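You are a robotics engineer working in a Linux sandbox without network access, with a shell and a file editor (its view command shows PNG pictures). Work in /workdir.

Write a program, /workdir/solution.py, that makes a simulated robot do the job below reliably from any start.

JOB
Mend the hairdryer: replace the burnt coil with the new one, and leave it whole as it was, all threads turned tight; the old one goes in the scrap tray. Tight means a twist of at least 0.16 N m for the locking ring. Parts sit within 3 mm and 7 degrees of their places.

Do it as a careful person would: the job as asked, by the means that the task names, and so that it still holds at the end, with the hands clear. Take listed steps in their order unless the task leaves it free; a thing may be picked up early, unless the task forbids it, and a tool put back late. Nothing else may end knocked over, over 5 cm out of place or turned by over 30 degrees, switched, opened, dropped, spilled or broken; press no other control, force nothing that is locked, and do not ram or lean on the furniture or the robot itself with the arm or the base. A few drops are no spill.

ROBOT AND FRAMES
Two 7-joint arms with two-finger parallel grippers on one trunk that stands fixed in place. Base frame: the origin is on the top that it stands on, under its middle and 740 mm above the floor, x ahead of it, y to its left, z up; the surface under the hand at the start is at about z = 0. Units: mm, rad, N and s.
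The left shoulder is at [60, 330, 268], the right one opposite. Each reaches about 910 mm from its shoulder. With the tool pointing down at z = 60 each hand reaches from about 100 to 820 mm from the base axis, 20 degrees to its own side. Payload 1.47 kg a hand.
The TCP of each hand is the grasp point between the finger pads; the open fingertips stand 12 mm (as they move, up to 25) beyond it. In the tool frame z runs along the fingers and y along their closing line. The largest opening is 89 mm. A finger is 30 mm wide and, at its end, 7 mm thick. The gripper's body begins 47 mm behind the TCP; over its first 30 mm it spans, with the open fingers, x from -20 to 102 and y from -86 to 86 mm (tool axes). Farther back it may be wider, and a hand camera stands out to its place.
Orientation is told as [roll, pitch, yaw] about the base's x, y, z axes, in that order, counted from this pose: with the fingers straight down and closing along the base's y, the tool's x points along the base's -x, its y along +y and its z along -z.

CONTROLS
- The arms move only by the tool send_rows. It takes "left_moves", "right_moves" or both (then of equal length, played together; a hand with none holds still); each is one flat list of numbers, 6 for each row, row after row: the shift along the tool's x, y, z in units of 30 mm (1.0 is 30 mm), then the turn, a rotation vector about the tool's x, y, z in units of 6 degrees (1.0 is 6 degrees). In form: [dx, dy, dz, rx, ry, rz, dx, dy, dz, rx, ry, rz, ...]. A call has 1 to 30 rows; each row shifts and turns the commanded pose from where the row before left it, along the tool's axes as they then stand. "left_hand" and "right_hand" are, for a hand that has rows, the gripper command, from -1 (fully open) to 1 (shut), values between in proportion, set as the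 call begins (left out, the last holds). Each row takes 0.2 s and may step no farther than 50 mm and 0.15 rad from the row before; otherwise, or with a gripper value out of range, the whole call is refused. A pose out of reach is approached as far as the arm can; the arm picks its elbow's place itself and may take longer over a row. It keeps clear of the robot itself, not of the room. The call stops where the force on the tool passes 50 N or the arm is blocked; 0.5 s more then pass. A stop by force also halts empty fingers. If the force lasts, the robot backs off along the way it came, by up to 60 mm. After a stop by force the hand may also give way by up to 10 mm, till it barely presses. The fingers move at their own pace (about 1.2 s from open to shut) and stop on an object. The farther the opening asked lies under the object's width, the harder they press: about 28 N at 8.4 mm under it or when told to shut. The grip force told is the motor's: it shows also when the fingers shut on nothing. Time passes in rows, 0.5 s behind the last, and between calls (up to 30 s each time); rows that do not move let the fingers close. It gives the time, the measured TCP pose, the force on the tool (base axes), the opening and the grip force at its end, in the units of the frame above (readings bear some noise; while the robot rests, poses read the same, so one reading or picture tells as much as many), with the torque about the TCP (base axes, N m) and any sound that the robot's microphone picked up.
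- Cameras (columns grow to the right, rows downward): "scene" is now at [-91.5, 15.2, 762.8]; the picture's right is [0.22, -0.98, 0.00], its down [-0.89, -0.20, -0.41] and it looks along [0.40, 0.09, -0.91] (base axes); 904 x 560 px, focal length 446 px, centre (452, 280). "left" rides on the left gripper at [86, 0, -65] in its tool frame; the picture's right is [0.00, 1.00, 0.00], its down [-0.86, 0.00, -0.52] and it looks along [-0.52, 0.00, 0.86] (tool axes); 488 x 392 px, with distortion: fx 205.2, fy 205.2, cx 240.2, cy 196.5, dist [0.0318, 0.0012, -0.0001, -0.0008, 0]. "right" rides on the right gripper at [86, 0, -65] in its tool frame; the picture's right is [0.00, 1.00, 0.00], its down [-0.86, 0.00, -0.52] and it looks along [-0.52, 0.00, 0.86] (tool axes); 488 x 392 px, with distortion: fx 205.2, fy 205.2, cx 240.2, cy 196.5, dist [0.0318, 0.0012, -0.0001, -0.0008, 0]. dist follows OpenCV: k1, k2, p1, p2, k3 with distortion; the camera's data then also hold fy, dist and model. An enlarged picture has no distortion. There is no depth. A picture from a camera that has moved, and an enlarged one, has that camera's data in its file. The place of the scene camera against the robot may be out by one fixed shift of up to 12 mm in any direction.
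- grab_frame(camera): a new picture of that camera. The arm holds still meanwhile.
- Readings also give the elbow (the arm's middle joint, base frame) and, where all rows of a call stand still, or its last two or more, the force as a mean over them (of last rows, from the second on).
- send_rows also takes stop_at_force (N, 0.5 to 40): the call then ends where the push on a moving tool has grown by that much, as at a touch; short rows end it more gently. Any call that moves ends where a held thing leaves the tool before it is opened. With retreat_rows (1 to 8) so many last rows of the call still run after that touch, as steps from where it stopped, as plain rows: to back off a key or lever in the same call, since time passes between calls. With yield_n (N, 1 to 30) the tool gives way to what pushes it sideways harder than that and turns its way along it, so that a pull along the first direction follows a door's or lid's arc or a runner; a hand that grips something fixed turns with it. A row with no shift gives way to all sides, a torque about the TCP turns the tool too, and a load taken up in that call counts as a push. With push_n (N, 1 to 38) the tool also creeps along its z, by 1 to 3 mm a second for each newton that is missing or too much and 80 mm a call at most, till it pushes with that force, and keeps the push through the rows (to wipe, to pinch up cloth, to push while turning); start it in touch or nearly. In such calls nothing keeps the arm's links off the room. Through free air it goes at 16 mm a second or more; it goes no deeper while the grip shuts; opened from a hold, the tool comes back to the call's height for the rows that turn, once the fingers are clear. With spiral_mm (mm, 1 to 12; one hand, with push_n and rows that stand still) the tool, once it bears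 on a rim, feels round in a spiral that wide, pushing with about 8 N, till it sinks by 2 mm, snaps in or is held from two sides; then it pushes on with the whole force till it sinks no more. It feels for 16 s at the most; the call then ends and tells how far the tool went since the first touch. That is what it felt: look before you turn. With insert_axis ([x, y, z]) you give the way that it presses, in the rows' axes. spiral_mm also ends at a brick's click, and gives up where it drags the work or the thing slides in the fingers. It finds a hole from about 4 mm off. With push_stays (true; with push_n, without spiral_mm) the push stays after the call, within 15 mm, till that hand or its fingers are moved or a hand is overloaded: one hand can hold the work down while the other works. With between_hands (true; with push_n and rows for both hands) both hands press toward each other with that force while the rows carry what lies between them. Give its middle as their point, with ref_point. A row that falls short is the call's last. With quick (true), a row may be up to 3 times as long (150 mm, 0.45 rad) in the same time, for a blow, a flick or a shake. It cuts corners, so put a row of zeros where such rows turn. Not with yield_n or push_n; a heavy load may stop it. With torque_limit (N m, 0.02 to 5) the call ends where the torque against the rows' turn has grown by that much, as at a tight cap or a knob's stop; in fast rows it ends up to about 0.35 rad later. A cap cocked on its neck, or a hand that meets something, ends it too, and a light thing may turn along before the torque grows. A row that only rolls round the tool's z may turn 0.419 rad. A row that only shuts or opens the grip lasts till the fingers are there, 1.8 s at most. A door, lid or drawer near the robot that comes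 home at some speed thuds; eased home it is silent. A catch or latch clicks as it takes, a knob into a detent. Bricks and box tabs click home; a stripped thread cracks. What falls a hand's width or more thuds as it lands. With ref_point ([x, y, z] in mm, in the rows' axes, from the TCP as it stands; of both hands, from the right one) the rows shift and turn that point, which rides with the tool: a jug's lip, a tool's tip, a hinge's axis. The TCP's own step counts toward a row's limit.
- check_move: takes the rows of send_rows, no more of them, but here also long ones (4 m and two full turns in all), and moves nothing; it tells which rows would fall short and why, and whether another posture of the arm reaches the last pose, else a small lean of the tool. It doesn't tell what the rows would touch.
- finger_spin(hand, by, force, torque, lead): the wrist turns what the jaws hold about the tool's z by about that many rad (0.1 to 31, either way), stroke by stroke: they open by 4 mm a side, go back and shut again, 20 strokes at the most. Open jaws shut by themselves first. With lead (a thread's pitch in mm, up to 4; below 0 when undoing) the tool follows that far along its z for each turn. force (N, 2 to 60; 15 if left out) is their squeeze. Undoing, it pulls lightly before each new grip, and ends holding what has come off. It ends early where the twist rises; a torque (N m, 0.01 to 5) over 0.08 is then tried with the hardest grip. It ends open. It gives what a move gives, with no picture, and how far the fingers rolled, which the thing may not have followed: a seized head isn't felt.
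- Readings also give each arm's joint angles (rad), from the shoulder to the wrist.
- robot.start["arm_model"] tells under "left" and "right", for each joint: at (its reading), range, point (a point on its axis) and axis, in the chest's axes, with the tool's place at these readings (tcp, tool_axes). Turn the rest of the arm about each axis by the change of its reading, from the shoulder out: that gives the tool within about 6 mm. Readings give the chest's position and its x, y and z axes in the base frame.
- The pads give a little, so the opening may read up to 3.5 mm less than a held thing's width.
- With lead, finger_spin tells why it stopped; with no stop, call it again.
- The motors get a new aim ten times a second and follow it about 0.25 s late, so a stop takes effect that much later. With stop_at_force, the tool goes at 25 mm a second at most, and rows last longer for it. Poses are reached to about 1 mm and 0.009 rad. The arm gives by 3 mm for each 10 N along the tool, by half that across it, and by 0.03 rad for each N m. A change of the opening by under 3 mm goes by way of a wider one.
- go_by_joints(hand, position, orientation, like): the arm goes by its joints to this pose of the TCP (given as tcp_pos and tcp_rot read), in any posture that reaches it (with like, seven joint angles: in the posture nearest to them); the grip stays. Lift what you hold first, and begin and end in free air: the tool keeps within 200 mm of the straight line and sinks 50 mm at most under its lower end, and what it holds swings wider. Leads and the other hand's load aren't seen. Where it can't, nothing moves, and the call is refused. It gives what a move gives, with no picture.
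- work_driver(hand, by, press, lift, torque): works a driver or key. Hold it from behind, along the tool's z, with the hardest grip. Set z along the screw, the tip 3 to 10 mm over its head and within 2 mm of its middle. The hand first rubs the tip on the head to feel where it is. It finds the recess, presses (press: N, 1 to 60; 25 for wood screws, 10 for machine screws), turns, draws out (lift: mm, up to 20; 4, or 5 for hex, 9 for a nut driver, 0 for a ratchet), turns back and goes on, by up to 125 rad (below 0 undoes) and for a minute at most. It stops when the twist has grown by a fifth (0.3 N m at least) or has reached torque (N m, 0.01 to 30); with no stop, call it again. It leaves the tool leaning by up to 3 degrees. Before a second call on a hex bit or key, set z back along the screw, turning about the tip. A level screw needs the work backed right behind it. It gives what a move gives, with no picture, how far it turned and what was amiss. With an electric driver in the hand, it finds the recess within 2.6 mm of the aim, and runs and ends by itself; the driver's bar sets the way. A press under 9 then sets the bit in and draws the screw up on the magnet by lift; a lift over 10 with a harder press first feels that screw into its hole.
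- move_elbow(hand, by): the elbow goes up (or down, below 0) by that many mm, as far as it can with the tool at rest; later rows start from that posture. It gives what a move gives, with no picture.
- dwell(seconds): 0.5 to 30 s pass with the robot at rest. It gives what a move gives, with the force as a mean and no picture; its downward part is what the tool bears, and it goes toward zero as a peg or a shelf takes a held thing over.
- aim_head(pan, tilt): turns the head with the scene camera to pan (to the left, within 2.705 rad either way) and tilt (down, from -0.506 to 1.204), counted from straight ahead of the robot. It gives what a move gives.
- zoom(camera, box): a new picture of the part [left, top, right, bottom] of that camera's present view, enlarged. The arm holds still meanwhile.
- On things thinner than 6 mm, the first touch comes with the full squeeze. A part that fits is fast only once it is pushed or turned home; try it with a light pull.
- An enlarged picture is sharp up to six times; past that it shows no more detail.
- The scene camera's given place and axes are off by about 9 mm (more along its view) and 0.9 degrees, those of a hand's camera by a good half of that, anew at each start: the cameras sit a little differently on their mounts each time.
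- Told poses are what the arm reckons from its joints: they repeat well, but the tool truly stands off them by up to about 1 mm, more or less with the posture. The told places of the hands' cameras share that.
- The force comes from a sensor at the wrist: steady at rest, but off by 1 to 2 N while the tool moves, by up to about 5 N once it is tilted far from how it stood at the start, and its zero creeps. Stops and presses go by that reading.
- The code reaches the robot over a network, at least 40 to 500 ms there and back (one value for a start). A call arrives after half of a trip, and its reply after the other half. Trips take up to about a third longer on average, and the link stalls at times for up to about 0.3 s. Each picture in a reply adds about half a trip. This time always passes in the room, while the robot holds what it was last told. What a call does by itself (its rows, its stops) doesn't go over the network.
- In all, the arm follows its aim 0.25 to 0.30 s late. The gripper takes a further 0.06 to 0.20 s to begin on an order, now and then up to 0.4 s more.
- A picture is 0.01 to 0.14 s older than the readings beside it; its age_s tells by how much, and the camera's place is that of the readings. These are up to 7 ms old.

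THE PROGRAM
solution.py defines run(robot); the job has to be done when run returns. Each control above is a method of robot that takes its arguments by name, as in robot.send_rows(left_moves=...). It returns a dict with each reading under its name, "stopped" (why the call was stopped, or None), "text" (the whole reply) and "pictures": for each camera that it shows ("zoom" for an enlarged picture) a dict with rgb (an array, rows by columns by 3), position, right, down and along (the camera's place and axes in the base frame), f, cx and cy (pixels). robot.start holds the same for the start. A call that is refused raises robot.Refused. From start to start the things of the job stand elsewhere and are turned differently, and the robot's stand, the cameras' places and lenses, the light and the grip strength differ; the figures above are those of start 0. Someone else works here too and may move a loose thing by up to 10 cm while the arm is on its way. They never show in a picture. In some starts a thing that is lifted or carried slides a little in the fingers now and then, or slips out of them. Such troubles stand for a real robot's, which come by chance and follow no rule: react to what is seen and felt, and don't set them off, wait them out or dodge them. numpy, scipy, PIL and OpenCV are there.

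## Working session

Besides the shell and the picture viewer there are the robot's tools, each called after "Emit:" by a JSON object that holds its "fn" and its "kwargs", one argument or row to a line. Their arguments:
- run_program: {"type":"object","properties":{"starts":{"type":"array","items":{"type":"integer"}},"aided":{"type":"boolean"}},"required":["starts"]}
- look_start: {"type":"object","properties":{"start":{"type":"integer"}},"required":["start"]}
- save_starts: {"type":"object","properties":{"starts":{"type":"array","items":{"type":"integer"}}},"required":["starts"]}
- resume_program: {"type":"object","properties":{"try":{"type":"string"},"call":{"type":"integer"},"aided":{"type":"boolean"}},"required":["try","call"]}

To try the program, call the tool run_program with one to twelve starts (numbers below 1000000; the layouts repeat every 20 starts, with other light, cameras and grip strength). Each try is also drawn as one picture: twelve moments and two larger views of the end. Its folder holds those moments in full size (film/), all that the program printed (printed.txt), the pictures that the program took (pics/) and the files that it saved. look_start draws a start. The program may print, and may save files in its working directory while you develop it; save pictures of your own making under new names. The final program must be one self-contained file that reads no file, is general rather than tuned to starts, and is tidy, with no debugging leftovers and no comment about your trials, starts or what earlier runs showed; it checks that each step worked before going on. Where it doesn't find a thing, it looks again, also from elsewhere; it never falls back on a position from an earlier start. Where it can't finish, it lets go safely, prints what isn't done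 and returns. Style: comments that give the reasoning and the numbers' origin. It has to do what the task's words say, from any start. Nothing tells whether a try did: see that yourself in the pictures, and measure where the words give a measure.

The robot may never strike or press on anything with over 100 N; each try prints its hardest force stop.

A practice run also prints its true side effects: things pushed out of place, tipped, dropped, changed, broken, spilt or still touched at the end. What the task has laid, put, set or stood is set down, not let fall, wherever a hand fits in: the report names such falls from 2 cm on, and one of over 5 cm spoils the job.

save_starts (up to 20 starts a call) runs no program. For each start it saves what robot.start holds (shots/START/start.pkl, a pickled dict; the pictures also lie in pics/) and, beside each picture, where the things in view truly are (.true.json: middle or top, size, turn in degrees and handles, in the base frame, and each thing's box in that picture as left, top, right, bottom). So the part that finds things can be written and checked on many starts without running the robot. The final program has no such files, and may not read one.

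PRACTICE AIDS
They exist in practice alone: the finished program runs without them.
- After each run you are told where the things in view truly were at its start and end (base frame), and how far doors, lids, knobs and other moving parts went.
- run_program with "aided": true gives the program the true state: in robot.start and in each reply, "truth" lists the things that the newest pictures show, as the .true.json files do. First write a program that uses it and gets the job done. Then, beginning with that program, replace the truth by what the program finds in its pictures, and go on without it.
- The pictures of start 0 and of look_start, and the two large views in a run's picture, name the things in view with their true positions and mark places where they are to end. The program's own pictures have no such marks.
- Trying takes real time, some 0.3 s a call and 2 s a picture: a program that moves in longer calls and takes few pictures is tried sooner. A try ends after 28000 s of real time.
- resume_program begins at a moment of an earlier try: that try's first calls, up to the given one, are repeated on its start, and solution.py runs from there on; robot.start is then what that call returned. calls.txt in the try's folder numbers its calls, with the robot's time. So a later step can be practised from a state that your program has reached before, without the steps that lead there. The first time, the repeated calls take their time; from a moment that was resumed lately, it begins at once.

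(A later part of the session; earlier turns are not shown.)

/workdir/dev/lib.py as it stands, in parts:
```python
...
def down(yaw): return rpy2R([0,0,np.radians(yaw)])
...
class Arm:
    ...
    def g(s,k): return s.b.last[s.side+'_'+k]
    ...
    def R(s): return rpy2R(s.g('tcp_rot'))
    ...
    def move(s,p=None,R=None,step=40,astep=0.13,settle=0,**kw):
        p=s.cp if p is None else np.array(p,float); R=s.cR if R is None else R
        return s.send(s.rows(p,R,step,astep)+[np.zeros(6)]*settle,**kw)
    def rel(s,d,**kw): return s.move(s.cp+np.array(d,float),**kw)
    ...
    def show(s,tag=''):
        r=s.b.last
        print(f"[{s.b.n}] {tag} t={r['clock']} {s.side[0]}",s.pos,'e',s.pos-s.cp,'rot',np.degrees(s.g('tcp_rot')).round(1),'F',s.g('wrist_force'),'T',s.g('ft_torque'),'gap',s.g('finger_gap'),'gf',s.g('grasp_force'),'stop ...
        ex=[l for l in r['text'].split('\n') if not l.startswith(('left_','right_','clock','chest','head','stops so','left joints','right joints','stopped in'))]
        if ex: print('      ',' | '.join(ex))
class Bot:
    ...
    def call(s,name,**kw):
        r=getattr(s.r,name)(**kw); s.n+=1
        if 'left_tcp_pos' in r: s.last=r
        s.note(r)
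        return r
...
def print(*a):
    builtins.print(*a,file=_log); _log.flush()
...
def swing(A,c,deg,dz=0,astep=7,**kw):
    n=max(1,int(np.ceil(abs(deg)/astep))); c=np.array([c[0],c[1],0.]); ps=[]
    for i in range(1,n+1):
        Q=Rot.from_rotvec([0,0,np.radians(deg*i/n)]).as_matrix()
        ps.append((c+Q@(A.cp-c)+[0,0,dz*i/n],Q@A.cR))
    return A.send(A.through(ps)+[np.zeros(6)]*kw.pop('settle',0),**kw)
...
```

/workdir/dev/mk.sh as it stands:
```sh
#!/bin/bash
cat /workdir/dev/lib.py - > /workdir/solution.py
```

View /workdir/pics/m.png

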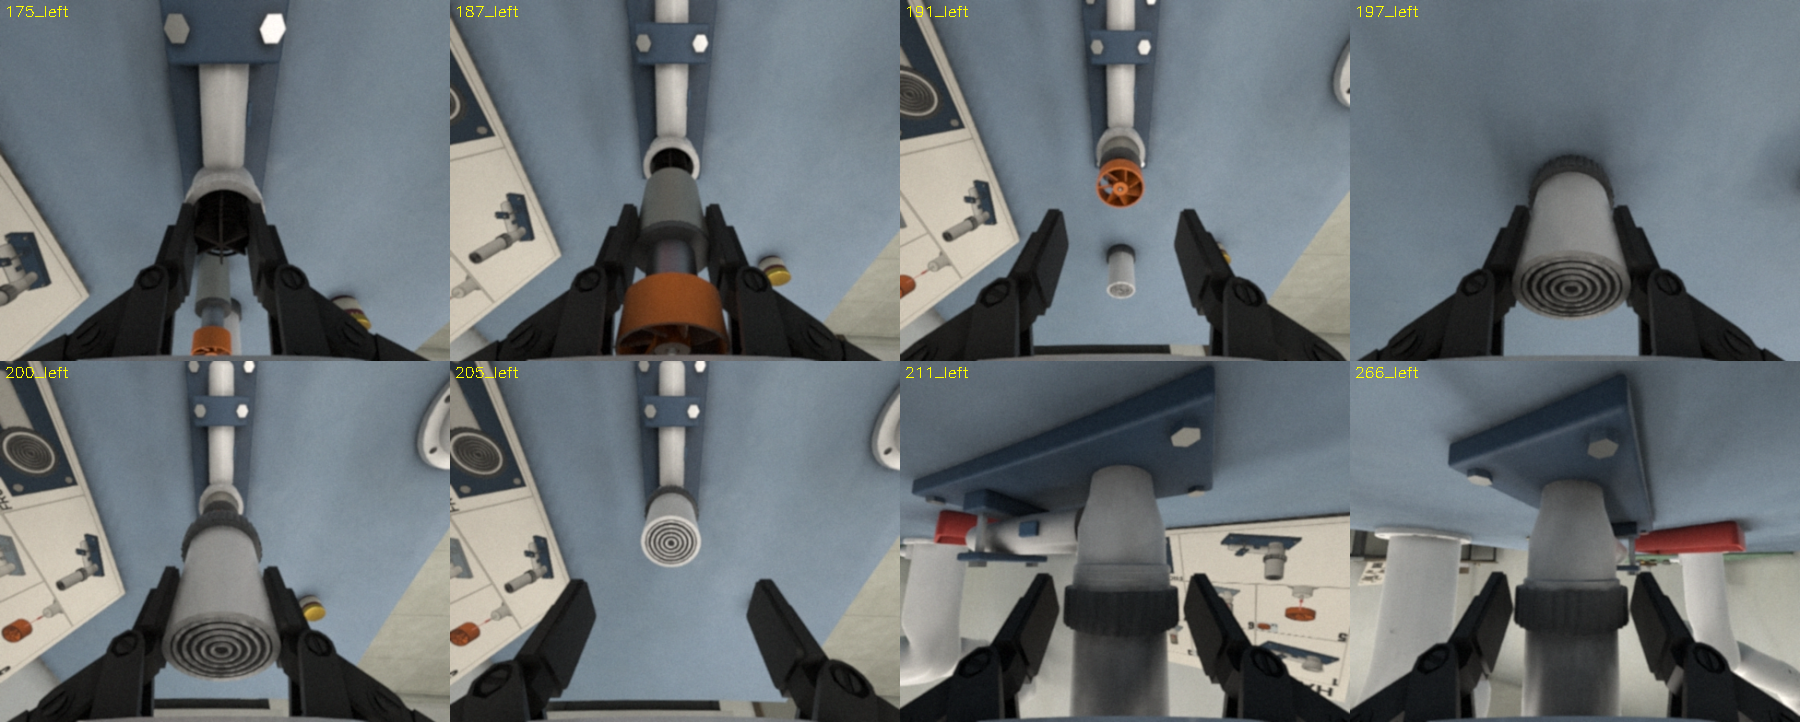

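```bash
cd /workdir; cat > dev/util.py <<'E'
import json,glob,cv2,numpy as np,pickle
np.set_printoptions(precision=2,suppress=True,linewidth=150)
def load(f):
    p=json.load(open(f[:-4]+'.json'))
    for k in ('position','right','down','along','dist'):
        if k in p: p[k]=np.array(p[k],float)
    p['rgb']=cv2.imread(f)[:,:,::-1].copy(); return p
def runpic(run,n):
    return load(glob.glob(f'/workdir/runs/{run:03d}_*/pics/{n:03d}_*.png')[0])
def proj(p,P):
    d=np.asarray(P,float)-p['position']; z=d@p['along']; x=d@p['right']/z; y=d@p['down']/z
    if 'dist' in p:
        k1,k2,p1,p2,k3=p['dist']; r=x*x+y*y; g=1+k1*r+k2*r*r
        x,y=x*g+2*p1*x*y+p2*(r+2*x*x),y*g+p1*(r+2*y*y)+2*p2*x*y
    return np.stack([p['cx']+p['f']*x,p['cy']+p.get('fy',p['f'])*y],-1)
def truth(i):
    T={}
    for f in glob.glob(f'/workdir/shots/{i}/pics/*.true.json'):
        for t in json.load(open(f))['things']: T[t['name']]=t
    return T
E
python3 - <<'E'
import sys; sys.path.insert(0,'dev')
from util import *
for i in range(20):
    s=pickle.load(open(f'shots/{i}/start.pkl','rb')); j=np.array(s['left_joint angles'])
    print(i,j,int(np.degrees(np.pi+j[6]-j[0]-j[2])),np.array(s['right_joint angles']))
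c=np.array([350,173,0.]);u=np.array([1,1,0])/2**.5;v=np.array([-1,1,0])/2**.5;Z=np.array([0,0,1.])
def box(im,p,u0,u1,v0,v1,z,k,col):
    q=proj(p,[c+a*u+b*v+z*Z for a,b in((u0,v0),(u1,v0),(u1,v1),(u0,v1))]); cv2.polylines(im,[np.int32(q*k)],True,col,1)
out=[]
for run,n in((3,3),(16,211),(3,7)):
    p=runpic(run,n);k=1.3;im=cv2.resize(p['rgb'][:,:,::-1],None,fx=k,fy=k)
    box(im,p,-180,35,-36,36,10,k,(0,255,0)); box(im,p,-120,-90,-32,32,66,k,(0,0,255)); box(im,p,-160,-20,-14,14,56,k,(0,255,255))
    out.append(im)
o2=[]
for i in (4,13,15):
    p=load(f'shots/{i}/pics/000_scene.png');t=truth(i)['leaflet'];y=np.radians(t['yaw']);a=np.array([np.cos(y),np.sin(y),0]);n=np.array([np.sin(y),-np.cos(y),0]);C=np.array(t['centre'])*[1,1,0]
    im=p['rgb'][:,:,::-1].copy()
    q=proj(p,[C+210*a+96.5*n,C-210*a+96.5*n,C-210*a-96.5*n+265*Z,C+210*a-96.5*n+265*Z]); cv2.polylines(im,[np.int32(q)],True,(0,0,255),1)
    o2.append(im[:330,135:135+634])
cv2.imwrite('pics/m.png',np.vstack([np.hstack(out),np.hstack(o2)]))
E
```

```text
0 [-0.47 -0.27  0.1   2.09  0.03  1.31  2.76] 359 [ 0.78  0.09  0.09  1.63 -0.01  1.42 -2.27]
1 [-1.14 -0.43  0.52  1.96  0.21  1.56  2.48] 357 [ 0.66 -0.12  0.07  1.98  0.01  1.28 -2.42]
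2 [-0.9  -0.71  0.41  2.23  0.27  1.58  2.57] 354 [ 0.44  0.28  0.28  1.49 -0.08  1.39 -2.42]
3 [ 1.01 -0.46 -0.87  2.15 -0.36  1.32 -2.85] 8 [ 0.63 -0.16  0.07  1.9   0.01  1.4  -2.44]
4 [-0.84 -0.32  0.4   2.05  0.13  1.39  2.66] 357 [ 0.73  0.05  0.11  1.64 -0.01  1.45 -2.3 ]
5 [-0.61 -0.28  0.21  2.13  0.06  1.28  2.72] 358 [ 0.59  0.21  0.16  1.54 -0.03  1.39 -2.39]
6 [-1.07 -0.35  0.76  2.13  0.25  1.28  2.73] 353 [ 0.43  0.12  0.25  1.54 -0.03  1.49 -2.46]
7 [-0.71 -0.64  0.33  2.25  0.2   1.51  2.69] 355 [ 0.47  0.12  0.2   1.48 -0.02  1.55 -2.48]
8 [-1.04 -0.4   0.46  2.23  0.18  1.28  2.48] 355 [ 0.31  0.38  0.39  1.4  -0.14  1.38 -2.44]
9 [ 0.61 -0.6  -0.31  2.13 -0.17  1.59 -2.8 ] 2 [ 0.79 -0.26 -0.13  2.12 -0.04  1.28 -2.47]
10 [-0.85 -0.36  0.18  1.93  0.07  1.57  2.46] 359 [ 0.91 -0.05  0.07  1.67  0.    1.52 -2.16]
11 [-0.88 -0.8   0.34  2.19  0.25  1.72  2.54] 356 [ 0.76  0.04  0.07  1.81 -0.    1.29 -2.3 ]
12 [-0.73 -0.59  0.47  2.35  0.27  1.34  2.75] 352 [ 0.43  0.24  0.26  1.49 -0.06  1.42 -2.45]
13 [-1.03 -0.41  0.32  1.96  0.13  1.58  2.41] 358 [ 0.56  0.18  0.16  1.5  -0.03  1.46 -2.42]
14 [-0.96 -0.54  0.46  2.18  0.23  1.45  2.55] 355 [ 0.61  0.21  0.13  1.44 -0.03  1.5  -2.4 ]
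15 [ 0.8  -0.78 -0.47  2.3  -0.33  1.57 -2.69] 7 [ 0.51  0.15  0.2   1.64 -0.03  1.35 -2.43]
16 [-0.84 -0.67  0.46  2.3   0.28  1.47  2.64] 353 [ 0.56  0.18  0.17  1.46 -0.03  1.5  -2.42]
17 [-0.66 -0.53  0.3   2.12  0.15  1.53  2.74] 357 [ 0.82  0.13  0.08  1.6  -0.01  1.4  -2.24]
18 [ 1.14 -0.8  -0.44  2.17 -0.32  1.71 -2.37] 4 [ 0.72 -0.23 -0.05  2.1  -0.01  1.26 -2.47]
19 [ 1.61 -0.89 -1.03  2.08 -0.73  1.61 -2.38] 10 [ 0.62 -0.15  0.09  1.99  0.01  1.3  -2.44]
```

View /workdir/pics/m.png

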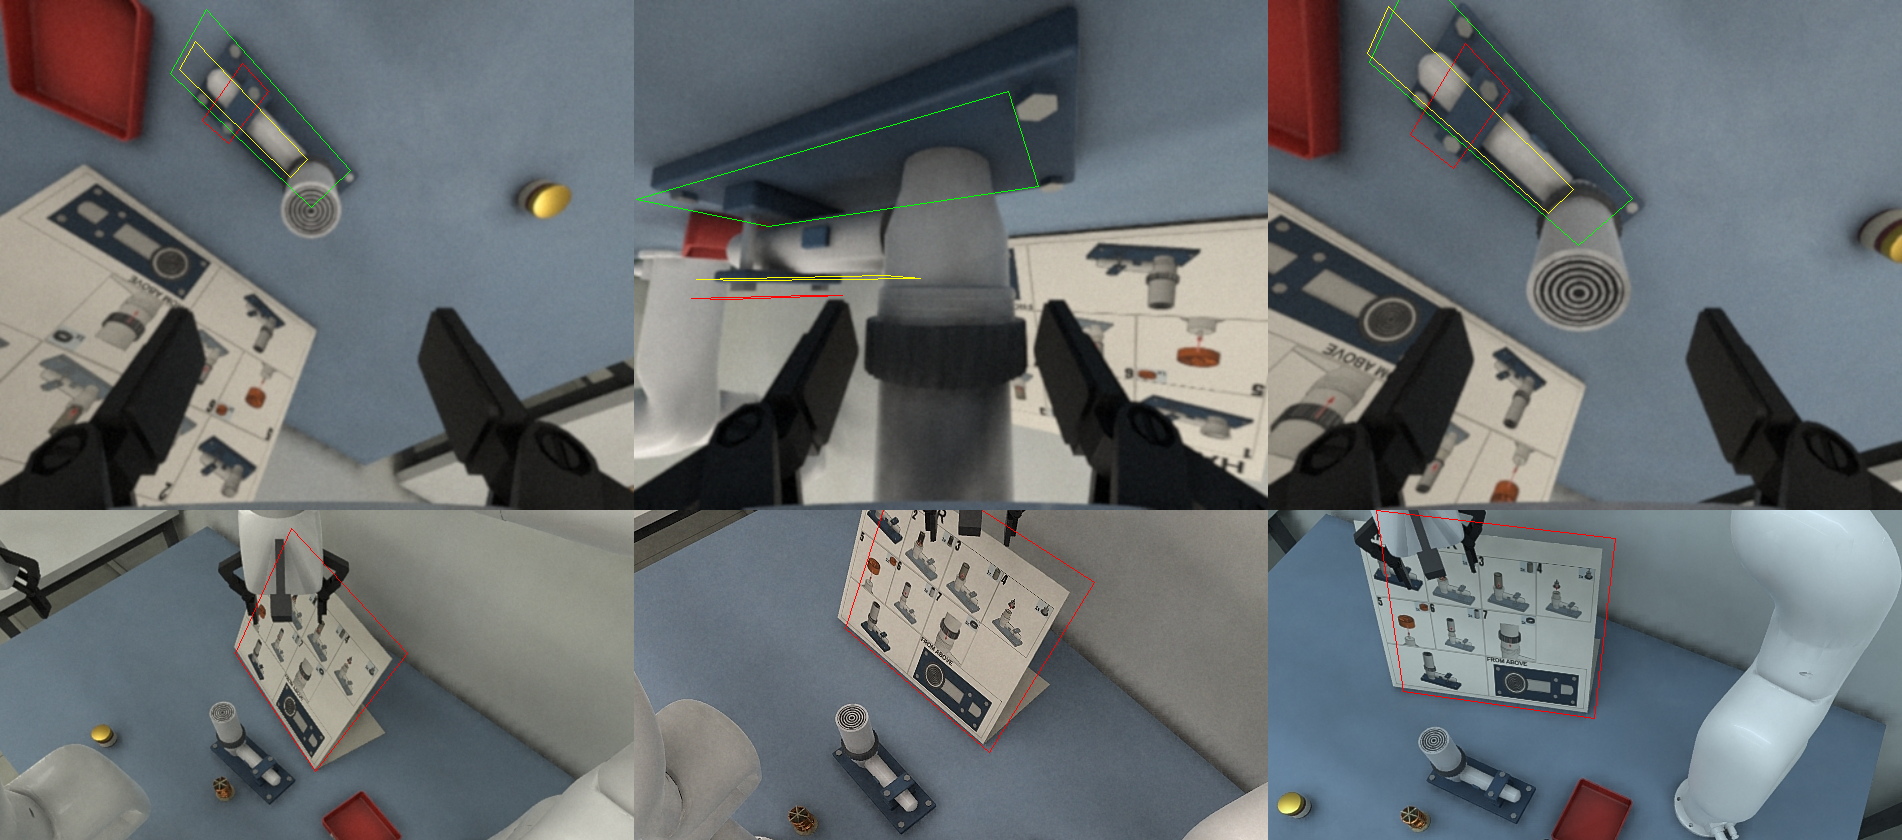

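```bash
cd /workdir; mkdir -p src; cat > dev/collect.py <<'E'
def run(robot):
    b=Bot(robot); L,R=b.L,b.R
    c=np.array(b.truth['rear shell']['centre']); coil=np.array(b.truth['coil']['centre']); tray=np.array(b.truth['scrap']['top'])
    def zoom(cam,P,half):
        if cam=='scene': p=sc
        else: p=dict(position=L.pos+L.R@[86,0,-65.],right=L.R@[0,1,0.],down=L.R@[-.855,0,-.518],along=L.R@[-.518,0,.855],f=205.,cx=243,cy=196,rgb=np.zeros((392,488)))
        d=np.array(P)-p['position']; z=d@p['along']
        u=p['cx']+p['f']*(d@p['right'])/z; v=p['cy']+p['f']*(d@p['down'])/z
        H,W=p['rgb'].shape[:2]
        h=max(half*p['f']/z,H/12); w=h*W/H
        u=np.clip(u,w,W-w); v=np.clip(v,h,H-h)
        r=b.call('zoom',camera=cam,box=[int(u-w),int(v-h),int(u+w),int(v+h)])
        return r['pictures']['zoom']
    S={'truth':b.truth}
    R.move([R.cp[0],R.cp[1],480]); R.move([270,-250,480],down(-20))
    j=L.g('joint angles'); yaw=360 if j[6]>0 else 0
    L.move([L.cp[0],L.cp[1],350])
    swing(L,L.cp,225-yaw,astep=20)
    L.move([370,400,350],down(225)); print(L.g('joint angles'))
    sc=S['scene']=b.call('grab_frame',camera='scene')['pictures']['scene']
    S['hub']=b.call('grab_frame',camera='left')['pictures']['left']
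    S['zd']=zoom('scene',c,130); S['zc']=zoom('scene',coil,60); S['zj']=zoom('scene',b.truth['jam pot']['centre'],60)
    top=[c[0],c[1],153]
    for i,(z,dy) in enumerate([(300,0),(200,0),(200,-90),(200,-90),(155,0),(155,180)]):
        if dy: swing(L,L.cp,dy,astep=20,settle=1)
        else: L.move([c[0],c[1],z],settle=1)
        S[f'v{i}']=zoom('left',top,70 if i==0 else 45); print(L.pos,L.g('joint angles'))
    L.rel([0,0,60]); swing(L,L.cp,-90,astep=20)
    if np.hypot(coil[0]-60,coil[1]-330)>160:
        L.move([coil[0],coil[1],215]); S['c0']=b.call('grab_frame',camera='left')['pictures']['left']
        if np.hypot(*(coil-c)[:2])>150:
            L.move([coil[0],coil[1],100],settle=1,step=20); S['c1']=zoom('left',[coil[0],coil[1],54],45); L.show()
            L.rel([0,0,115])
    L.move([tray[0],tray[1],215]); L.show(); S['t0']=b.call('grab_frame',camera='left')['pictures']['left']
    pickle.dump(S,open('data.pkl','wb'))
E
dev/mk.sh < dev/collect.py
```

```text
(no output)
```

Emit:
{"fn": "run_program", "kwargs": {
  "starts": [0,2,9,12,13,15,17,19],
  "aided": true
}}

```text
start 0: the program ran to its end; ended at 35 s after 26 calls; force stops 0; side effects: none; picture: runs/018_start0/film.png
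truly, at the start (base frame, mm): coil middle [162.0, 265.0, 27.0], turned -152.0 degrees; rear shell middle [315.0, 279.0, 114.0], turned -135.0 degrees; locking ring middle [315.0, 279.0, 74.0], turned -135.0 degrees; scrap top [150.0, 32.0, 4.0], turned 53.0 degrees; leaflet middle [438.0, -40.0, 133.0], turned -127.0 degrees; jam pot middle [350.0, 583.0, 18.0], turned -149.0 degrees; scrap tray middle [150.0, 32.0, 15.0], turned 53.0 degrees
truly, at the end (base frame, mm): coil middle [162.0, 265.0, 27.0], turned -152.0 degrees; rear shell middle [315.0, 279.0, 114.0], turned -135.0 degrees; locking ring middle [315.0, 279.0, 74.0], turned -135.0 degrees; scrap top [150.0, 32.0, 4.0], turned 53.0 degrees; scrap tray middle [150.0, 32.0, 15.0], turned 53.0 degrees; leaflet middle [438.0, -40.0, 133.0], turned -127.0 degrees

start 2: the program ran to its end; ended at 33 s after 31 calls; force stops 0; side effects: none; picture: runs/018_start2/film.png
truly, at the start (base frame, mm): coil middle [221.0, 133.0, 27.0], turned -88.0 degrees; rear shell middle [421.0, 244.0, 114.0], turned -135.0 degrees; locking ring middle [421.0, 244.0, 74.0], turned -135.0 degrees; scrap top [305.0, 16.0, 4.0], turned 150.0 degrees; leaflet middle [511.0, -63.0, 133.0], turned -132.0 degrees; scrap tray middle [305.0, 16.0, 15.0], turned 150.0 degrees; jam pot middle [456.0, 548.0, 18.0], turned -149.0 degrees
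truly, at the end (base frame, mm): coil middle [221.0, 133.0, 27.0], turned -88.0 degrees; rear shell middle [421.0, 244.0, 114.0], turned -135.0 degrees; locking ring middle [421.0, 244.0, 74.0], turned -135.0 degrees; scrap top [305.0, 16.0, 4.0], turned 150.0 degrees; scrap tray middle [305.0, 16.0, 15.0], turned 150.0 degrees; leaflet middle [511.0, -63.0, 133.0], turned -132.0 degrees

start 9: the program ran to its end; ended at 32 s after 31 calls; force stops 0; side effects: none; picture: runs/018_start9/film.png
truly, at the start (base frame, mm): coil middle [375.0, -10.0, 27.0], turned 11.0 degrees; rear shell middle [350.0, 173.0, 114.0], turned -135.0 degrees; locking ring middle [350.0, 173.0, 74.0], turned -135.0 degrees; scrap top [131.0, -145.0, 4.0], turned -135.0 degrees; leaflet middle [510.0, -178.0, 133.0], turned -135.0 degrees; scrap tray middle [131.0, -145.0, 15.0], turned -135.0 degrees; jam pot middle [385.0, 477.0, 18.0], turned -149.0 degrees
truly, at the end (base frame, mm): coil middle [375.0, -10.0, 27.0], turned 11.0 degrees; rear shell middle [350.0, 173.0, 114.0], turned -135.0 degrees; locking ring middle [350.0, 173.0, 74.0], turned -135.0 degrees; scrap top [131.0, -145.0, 4.0], turned -135.0 degrees; scrap tray middle [131.0, -145.0, 15.0], turned -135.0 degrees; leaflet middle [510.0, -178.0, 133.0], turned -135.0 degrees

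start 12: the program ran to its end; ended at 31 s after 31 calls; force stops 0; side effects: none; picture: runs/018_start12/film.png
truly, at the start (base frame, mm): coil middle [85.0, 58.0, 27.0], turned 129.0 degrees; rear shell middle [315.0, 209.0, 114.0], turned -135.0 degrees; locking ring middle [315.0, 209.0, 74.0], turned -135.0 degrees; scrap top [95.0, -110.0, 4.0], turned -135.0 degrees; leaflet middle [523.0, -37.0, 133.0], turned -148.0 degrees; jam pot middle [350.0, 513.0, 18.0], turned -149.0 degrees
truly, at the end (base frame, mm): coil middle [85.0, 58.0, 27.0], turned 129.0 degrees; rear shell middle [315.0, 209.0, 114.0], turned -135.0 degrees; locking ring middle [315.0, 209.0, 74.0], turned -135.0 degrees; scrap top [95.0, -110.0, 4.0], turned -135.0 degrees; scrap tray middle [95.0, -110.0, 15.0], turned -135.0 degrees

start 13: the program ran to its end; ended at 31 s after 26 calls; force stops 0; side effects: none; picture: runs/018_start13/film.png
truly, at the start (base frame, mm): coil middle [152.0, 260.0, 27.0], turned -101.0 degrees; rear shell middle [279.0, 173.0, 114.0], turned -135.0 degrees; locking ring middle [279.0, 173.0, 74.0], turned -135.0 degrees; scrap top [60.0, -145.0, 4.0], turned -135.0 degrees; leaflet middle [541.0, 58.0, 133.0], turned -131.0 degrees; jam pot middle [315.0, 477.0, 18.0], turned -148.0 degrees
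truly, at the end (base frame, mm): coil middle [152.0, 260.0, 27.0], turned -101.0 degrees; rear shell middle [279.0, 173.0, 114.0], turned -135.0 degrees; locking ring middle [279.0, 173.0, 74.0], turned -135.0 degrees; scrap top [60.0, -145.0, 4.0], turned -135.0 degrees; scrap tray middle [60.0, -145.0, 15.0], turned -135.0 degrees

start 15: the program ran to its end; ended at 43 s after 28 calls; force stops 0; side effects: none; picture: runs/018_start15/film.png
truly, at the start (base frame, mm): coil middle [212.0, 197.0, 27.0], turned 174.0 degrees; rear shell middle [279.0, 102.0, 114.0], turned -135.0 degrees; locking ring middle [279.0, 102.0, 74.0], turned -135.0 degrees; scrap top [101.0, -111.0, 4.0], turned 135.0 degrees; leaflet middle [512.0, -43.0, 133.0], turned -118.0 degrees; jam pot middle [315.0, 407.0, 18.0], turned -149.0 degrees
truly, at the end (base frame, mm): coil middle [212.0, 197.0, 27.0], turned 174.0 degrees; rear shell middle [279.0, 102.0, 114.0], turned -135.0 degrees; locking ring middle [279.0, 102.0, 74.0], turned -135.0 degrees; scrap top [101.0, -111.0, 4.0], turned 135.0 degrees; scrap tray middle [101.0, -111.0, 15.0], turned 135.0 degrees; leaflet middle [512.0, -43.0, 133.0], turned -118.0 degrees

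start 17: the program ran to its end; ended at 30 s after 31 calls; force stops 0; side effects: none; picture: runs/018_start17/film.png
truly, at the start (base frame, mm): coil middle [26.0, 135.0, 27.0], turned 143.0 degrees; rear shell middle [279.0, 173.0, 114.0], turned -135.0 degrees; locking ring middle [279.0, 173.0, 74.0], turned -135.0 degrees; scrap top [60.0, -145.0, 4.0], turned -135.0 degrees; leaflet middle [538.0, 17.0, 133.0], turned -136.0 degrees; jam pot middle [315.0, 477.0, 18.0], turned -149.0 degrees
truly, at the end (base frame, mm): coil middle [26.0, 135.0, 27.0], turned 143.0 degrees; rear shell middle [279.0, 173.0, 114.0], turned -135.0 degrees; locking ring middle [279.0, 173.0, 74.0], turned -135.0 degrees; scrap top [60.0, -145.0, 4.0], turned -135.0 degrees; scrap tray middle [60.0, -145.0, 15.0], turned -135.0 degrees

start 19: the program ran to its end; ended at 49 s after 31 calls; force stops 0; side effects: none; picture: runs/018_start19/film.png
truly, at the start (base frame, mm): coil middle [206.0, 16.0, 27.0], turned 99.0 degrees; rear shell middle [350.0, 173.0, 114.0], turned -135.0 degrees; locking ring middle [350.0, 173.0, 74.0], turned -135.0 degrees; scrap top [131.0, -145.0, 4.0], turned -135.0 degrees; leaflet middle [619.0, 38.0, 133.0], turned -152.0 degrees; jam pot middle [385.0, 477.0, 18.0], turned -149.0 degrees; scrap tray middle [131.0, -145.0, 15.0], turned -135.0 degrees
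truly, at the end (base frame, mm): coil middle [206.0, 16.0, 27.0], turned 99.0 degrees; rear shell middle [350.0, 173.0, 114.0], turned -135.0 degrees; locking ring middle [350.0, 173.0, 74.0], turned -135.0 degrees; scrap top [131.0, -145.0, 4.0], turned -135.0 degrees; scrap tray middle [131.0, -145.0, 15.0], turned -135.0 degrees
```

```bash
cd /workdir; ls runs/*/data.pkl; tail -qn 2 runs/02*/log.txt | cut -c1-130
```

```text
runs/018_start0/data.pkl
runs/018_start12/data.pkl
runs/018_start13/data.pkl
runs/018_start15/data.pkl
runs/018_start17/data.pkl
runs/018_start19/data.pkl
runs/018_start2/data.pkl
runs/018_start9/data.pkltail: cannot open 'runs/02*/log.txt' for reading: No such file or directory
```

```bash
cd /workdir; ls; ls dev runs; cat dev/lib.py
```

```text
dev
pics
runs
shots
solution.py
src
start0
dev:
collect.py
lib.py
mk.sh
mont.py
util.py

runs:
002_start0
003_start1
004_start1
005_start1
006_start1
007_start1
008_start1
009_start1
010_start1
011_start1
012_start1
013_start1
014_start17
015_start17
016_start1
017_start1
018_start0
018_start12
018_start13
018_start15
018_start17
018_start19
018_start2
018_start9
import numpy as np, cv2, pickle
from scipy.spatial.transform import Rotation as Rot
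np.set_printoptions(precision=2,suppress=True,linewidth=150)
R0=np.diag([-1.,1.,-1.])
def rpy2R(a): return Rot.from_euler('xyz',a).as_matrix()@R0
def R2rpy(R): return Rot.from_matrix(R@R0).as_euler('xyz')
def down(yaw): return rpy2R([0,0,np.radians(yaw)])
def gripcmd(gap): return float(np.clip(1-2*gap/89.,-1,1))
class Arm:
    def __init__(s,bot,side):
        s.b=bot; s.side=side; s.sync()
    def g(s,k): return s.b.last[s.side+'_'+k]
    @property
    def pos(s): return np.array(s.g('tcp_pos'))
    @property
    def R(s): return rpy2R(s.g('tcp_rot'))
    def sync(s): s.cp=s.pos; s.cR=s.R
    def through(s,poses):
        p,R=s.cp.copy(),s.cR.copy(); out=[]
        for q,Q in poses:
            w=np.r_[R.T@(q-p)/30,Rot.from_matrix(R.T@Q).as_rotvec()/np.radians(6)].round(3)
            w[np.abs(w)<0.003]=0
            out.append(w); p=p+R@w[:3]*30; R=R@Rot.from_rotvec(w[3:]*np.radians(6)).as_matrix()
        return out
    def rows(s,p,R,step=40,astep=0.13):
        rv=Rot.from_matrix(s.cR.T@R).as_rotvec()
        n=max(1,int(np.ceil(max(np.linalg.norm(p-s.cp)/step,np.linalg.norm(rv)/astep))))
        return s.through([(s.cp+(p-s.cp)*i/n,s.cR@Rot.from_rotvec(rv*i/n).as_matrix()) for i in range(1,n+1)])
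    def send(s,rows,gap=None,**kw):
        for k in range(0,len(rows),30):
            ch=rows[k:k+30]
            a={s.side+'_moves':[float(x) for r in ch for x in r]}
            if gap is not None: a[s.side+'_hand']=gripcmd(gap)
            r=s.b.call('send_rows',**a,**kw)
            if r['stopped'] or 'commanded pose is now' in r['text']:
                s.sync(); return r
            for w in ch:
                s.cp=s.cp+s.cR@w[:3]*30; s.cR=s.cR@Rot.from_rotvec(w[3:]*np.radians(6)).as_matrix()
        return r
    def move(s,p=None,R=None,step=40,astep=0.13,settle=0,**kw):
        p=s.cp if p is None else np.array(p,float); R=s.cR if R is None else R
        return s.send(s.rows(p,R,step,astep)+[np.zeros(6)]*settle,**kw)
    def rel(s,d,**kw): return s.move(s.cp+np.array(d,float),**kw)
    def grip(s,gap,n=1): return s.send([np.zeros(6)]*n,gap=gap)
    def show(s,tag=''):
        r=s.b.last
        print(f"[{s.b.n}] {tag} t={r['clock']} {s.side[0]}",s.pos,'e',s.pos-s.cp,'rot',np.degrees(s.g('tcp_rot')).round(1),'F',s.g('wrist_force'),'T',s.g('ft_torque'),'gap',s.g('finger_gap'),'gf',s.g('grasp_force'),'stop',str(r['stopped'])[:75])
        ex=[l for l in r['text'].split('\n') if not l.startswith(('left_','right_','clock','chest','head','stops so','left joints','right joints','stopped in'))]
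        if ex: print('      ',' | '.join(ex))
class Bot:
    def __init__(s,robot,n0=0):
        s.r=robot; s.last=robot.start; s.n=n0; s.truth={}
        s.note(robot.start)
        s.L=Arm(s,'left'); s.R=Arm(s,'right')
    def note(s,r):
        for t in r.get('truth',[]) or []: s.truth[t['name']]=t
    def call(s,name,**kw):
        r=getattr(s.r,name)(**kw); s.n+=1
        if 'left_tcp_pos' in r: s.last=r
        s.note(r)
        return r
    def pt(s,*names):
        for n,t in s.truth.items():
            if not names or n in names: print('   truth',n,*[v for k,v in t.items() if k not in('box','name')])
    def zoomat(s,P,half=100,cam='scene'):
        p=s.call('grab_frame',camera=cam)['pictures'][cam]
        d=np.array(P)-p['position']; z=d@p['along']
        u=p['cx']+p['f']*(d@p['right'])/z; v=p['cy']+p['f']*(d@p['down'])/z
        H,W=p['rgb'].shape[:2]
        h=max(half*p['f']/z,H/12); w=h*W/H
        u=np.clip(u,w,W-w); v=np.clip(v,h,H-h)
        return s.call('zoom',camera=cam,box=[int(u-w),int(v-h),int(u+w),int(v+h)])
import builtins
_log=open('log.txt','w')
def print(*a):
    builtins.print(*a,file=_log); _log.flush()
def lean(phi,th):
    return down(phi)@Rot.from_rotvec([0,-np.radians(th),0]).as_matrix()
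def swing(A,c,deg,dz=0,astep=7,**kw):
    n=max(1,int(np.ceil(abs(deg)/astep))); c=np.array([c[0],c[1],0.]); ps=[]
    for i in range(1,n+1):
        Q=Rot.from_rotvec([0,0,np.radians(deg*i/n)]).as_matrix()
        ps.append((c+Q@(A.cp-c)+[0,0,dz*i/n],Q@A.cR))
    return A.send(A.through(ps)+[np.zeros(6)]*kw.pop('settle',0),**kw)
def leanup(phi,th):
    return down(phi+180)@Rot.from_rotvec([0,np.radians(th),0]).as_matrix()
def leanup(phi,th):
    f,t=np.radians([phi,th])
    z=np.array([-np.cos(f)*np.sin(t),-np.sin(f)*np.sin(t),-np.cos(t)]); x=np.array([-np.cos(f)*np.cos(t),-np.sin(f)*np.cos(t),np.sin(t)])
    return np.c_[x,np.cross(z,x),z]
def lookpose(T,d,az,el):
    Rt=lean(az,90-31.2-el); al=Rt@np.array([-0.518,0,0.855])
    return np.array(T)-al*d-Rt@np.array([86,0,-65.]),Rt
```

```bash
cd /workdir; cat dev/collect.py; cat dev/util.py; cat dev/mont.py; for s in 15 19; do cat runs/018_start$s/log.txt | cut -c1-220 | head -40; done
```

```text
def run(robot):
    b=Bot(robot); L,R=b.L,b.R
    c=np.array(b.truth['rear shell']['centre']); coil=np.array(b.truth['coil']['centre']); tray=np.array(b.truth['scrap']['top'])
    def zoom(cam,P,half):
        if cam=='scene': p=sc
        else: p=dict(position=L.pos+L.R@[86,0,-65.],right=L.R@[0,1,0.],down=L.R@[-.855,0,-.518],along=L.R@[-.518,0,.855],f=205.,cx=243,cy=196,rgb=np.zeros((392,488)))
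        d=np.array(P)-p['position']; z=d@p['along']
        u=p['cx']+p['f']*(d@p['right'])/z; v=p['cy']+p['f']*(d@p['down'])/z
        H,W=p['rgb'].shape[:2]
        h=max(half*p['f']/z,H/12); w=h*W/H
        u=np.clip(u,w,W-w); v=np.clip(v,h,H-h)
        r=b.call('zoom',camera=cam,box=[int(u-w),int(v-h),int(u+w),int(v+h)])
        return r['pictures']['zoom']
    S={'truth':b.truth}
    R.move([R.cp[0],R.cp[1],480]); R.move([270,-250,480],down(-20))
    j=L.g('joint angles'); yaw=360 if j[6]>0 else 0
    L.move([L.cp[0],L.cp[1],350])
    swing(L,L.cp,225-yaw,astep=20)
    L.move([370,400,350],down(225)); print(L.g('joint angles'))
    sc=S['scene']=b.call('grab_frame',camera='scene')['pictures']['scene']
    S['hub']=b.call('grab_frame',camera='left')['pictures']['left']
    S['zd']=zoom('scene',c,130); S['zc']=zoom('scene',coil,60); S['zj']=zoom('scene',b.truth['jam pot']['centre'],60)
    top=[c[0],c[1],153]
    for i,(z,dy) in enumerate([(300,0),(200,0),(200,-90),(200,-90),(155,0),(155,180)]):
        if dy: swing(L,L.cp,dy,astep=20,settle=1)
        else: L.move([c[0],c[1],z],settle=1)
        S[f'v{i}']=zoom('left',top,70 if i==0 else 45); print(L.pos,L.g('joint angles'))
    L.rel([0,0,60]); swing(L,L.cp,-90,astep=20)
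    if np.hypot(coil[0]-60,coil[1]-330)>160:
        L.move([coil[0],coil[1],215]); S['c0']=b.call('grab_frame',camera='left')['pictures']['left']
        if np.hypot(*(coil-c)[:2])>150:
            L.move([coil[0],coil[1],100],settle=1,step=20); S['c1']=zoom('left',[coil[0],coil[1],54],45); L.show()
            L.rel([0,0,115])
    L.move([tray[0],tray[1],215]); L.show(); S['t0']=b.call('grab_frame',camera='left')['pictures']['left']
    pickle.dump(S,open('data.pkl','wb'))
import json,glob,cv2,numpy as np,pickle
np.set_printoptions(precision=2,suppress=True,linewidth=150)
def load(f):
    p=json.load(open(f[:-4]+'.json'))
    for k in ('position','right','down','along','dist'):
        if k in p: p[k]=np.array(p[k],float)
    p['rgb']=cv2.imread(f)[:,:,::-1].copy(); return p
def runpic(run,n):
    return load(glob.glob(f'/workdir/runs/{run:03d}_*/pics/{n:03d}_*.png')[0])
def proj(p,P):
    d=np.asarray(P,float)-p['position']; z=d@p['along']; x=d@p['right']/z; y=d@p['down']/z
    if 'dist' in p:
        k1,k2,p1,p2,k3=p['dist']; r=x*x+y*y; g=1+k1*r+k2*r*r
        x,y=x*g+2*p1*x*y+p2*(r+2*x*x),y*g+p1*(r+2*y*y)+2*p2*x*y
    return np.stack([p['cx']+p['f']*x,p['cy']+p.get('fy',p['f'])*y],-1)
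def truth(i):
    T={}
    for f in glob.glob(f'/workdir/shots/{i}/pics/*.true.json'):
        for t in json.load(open(f))['things']: T[t['name']]=t
    return T
import sys,cv2,numpy as np,glob,os
# mont.py run cols width names...
run=glob.glob(f'/workdir/runs/{int(sys.argv[1]):03d}_*')[0]
cols=int(sys.argv[2]);W=int(sys.argv[3])
ims=[]
for n in sys.argv[4:]:
    f=sorted(glob.glob(f'{run}/pics/{int(n):03d}_*.png'))[0] if n.isdigit() else glob.glob(f'{run}/{n}')[0]
    im=cv2.imread(f); im=cv2.resize(im,(W,int(im.shape[0]*W/im.shape[1])),interpolation=cv2.INTER_AREA if W<im.shape[1] else cv2.INTER_CUBIC)
    cv2.putText(im,os.path.basename(f)[:-4],(4,16),0,0.5,(0,255,255),1); ims.append(im)
H=max(i.shape[0] for i in ims)
ims=[np.pad(i,((0,H-i.shape[0]),(0,0),(0,0))) for i in ims]
while len(ims)%cols: ims.append(ims[0]*0)
cv2.imwrite('/workdir/pics/m.png',np.vstack([np.hstack(ims[k:k+cols]) for k in range(0,len(ims),cols)]))
[-0.318, -0.538, 0.068, 2.183, 0.035, 1.499, 0.524]
[278.7 101.7 299.9] [-0.099, -0.75, 0.649, 2.318, 0.428, 1.477, 1.147]
[278.5 101.9 200.6] [-0.073, -0.717, 0.773, 2.566, 0.518, 1.189, 1.134]
[279.2 101.5 200.6] [0.271, -0.572, 0.487, 2.585, 0.29, 1.089, -0.232]
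[279.1 101.8 200.7] [0.585, -0.518, 0.201, 2.595, 0.117, 1.054, -1.651]
[278.4 101.7 155.8] [0.588, -0.447, 0.216, 2.681, 0.122, 0.899, -1.644]
[279.4 101.6 155.6] [-0.024, -0.614, 0.805, 2.655, 0.517, 1.007, 1.173]
[27]  t=42.1 l [ 101.6 -111.9  215.6] e [ 0.62 -0.9   0.6 ] rot [  0.   -0.1 135. ] F [-0.2, -0.5, 0.1] T [0.06, -0.03, 0.0] gap 88.8 gf 0.1 stop None
[0.641, -0.698, -0.578, 2.173, -0.358, 1.581, 0.958]
[349.5 172.5 300.2] [0.81, -0.529, -0.244, 2.307, -0.127, 1.353, 1.408]
[350.  173.5 199.9] [0.777, -0.466, -0.26, 2.553, -0.134, 1.047, 1.395]
[349.9 173.5 200.4] [1.086, -0.531, -0.541, 2.548, -0.3, 1.079, -0.033]
[350.5 173.4 200.4] [1.435, -0.688, -0.831, 2.525, -0.531, 1.175, -1.4]
[350.  173.3 155. ] [1.443, -0.613, -0.913, 2.609, -0.562, 1.016, -1.403]
[350.1 173.4 155.4] [0.864, -0.405, -0.367, 2.634, -0.178, 0.897, 1.421]
[28]  t=42.5 l [205.9  16.5 100.1] e [-0.12  0.5   0.09] rot [  0.   -0.2 135. ] F [-0.2, 0.0, -0.1] T [0.01, -0.04, 0.0] gap 88.8 gf 0.1 stop None
[30]  t=47.8 l [ 131.9 -144.3  214.7] e [ 0.89  0.71 -0.3 ] rot [  0.   -0.1 135. ] F [-0.2, 0.0, 0.3] T [0.01, -0.03, 0.0] gap 88.8 gf 0.1 stop None
```

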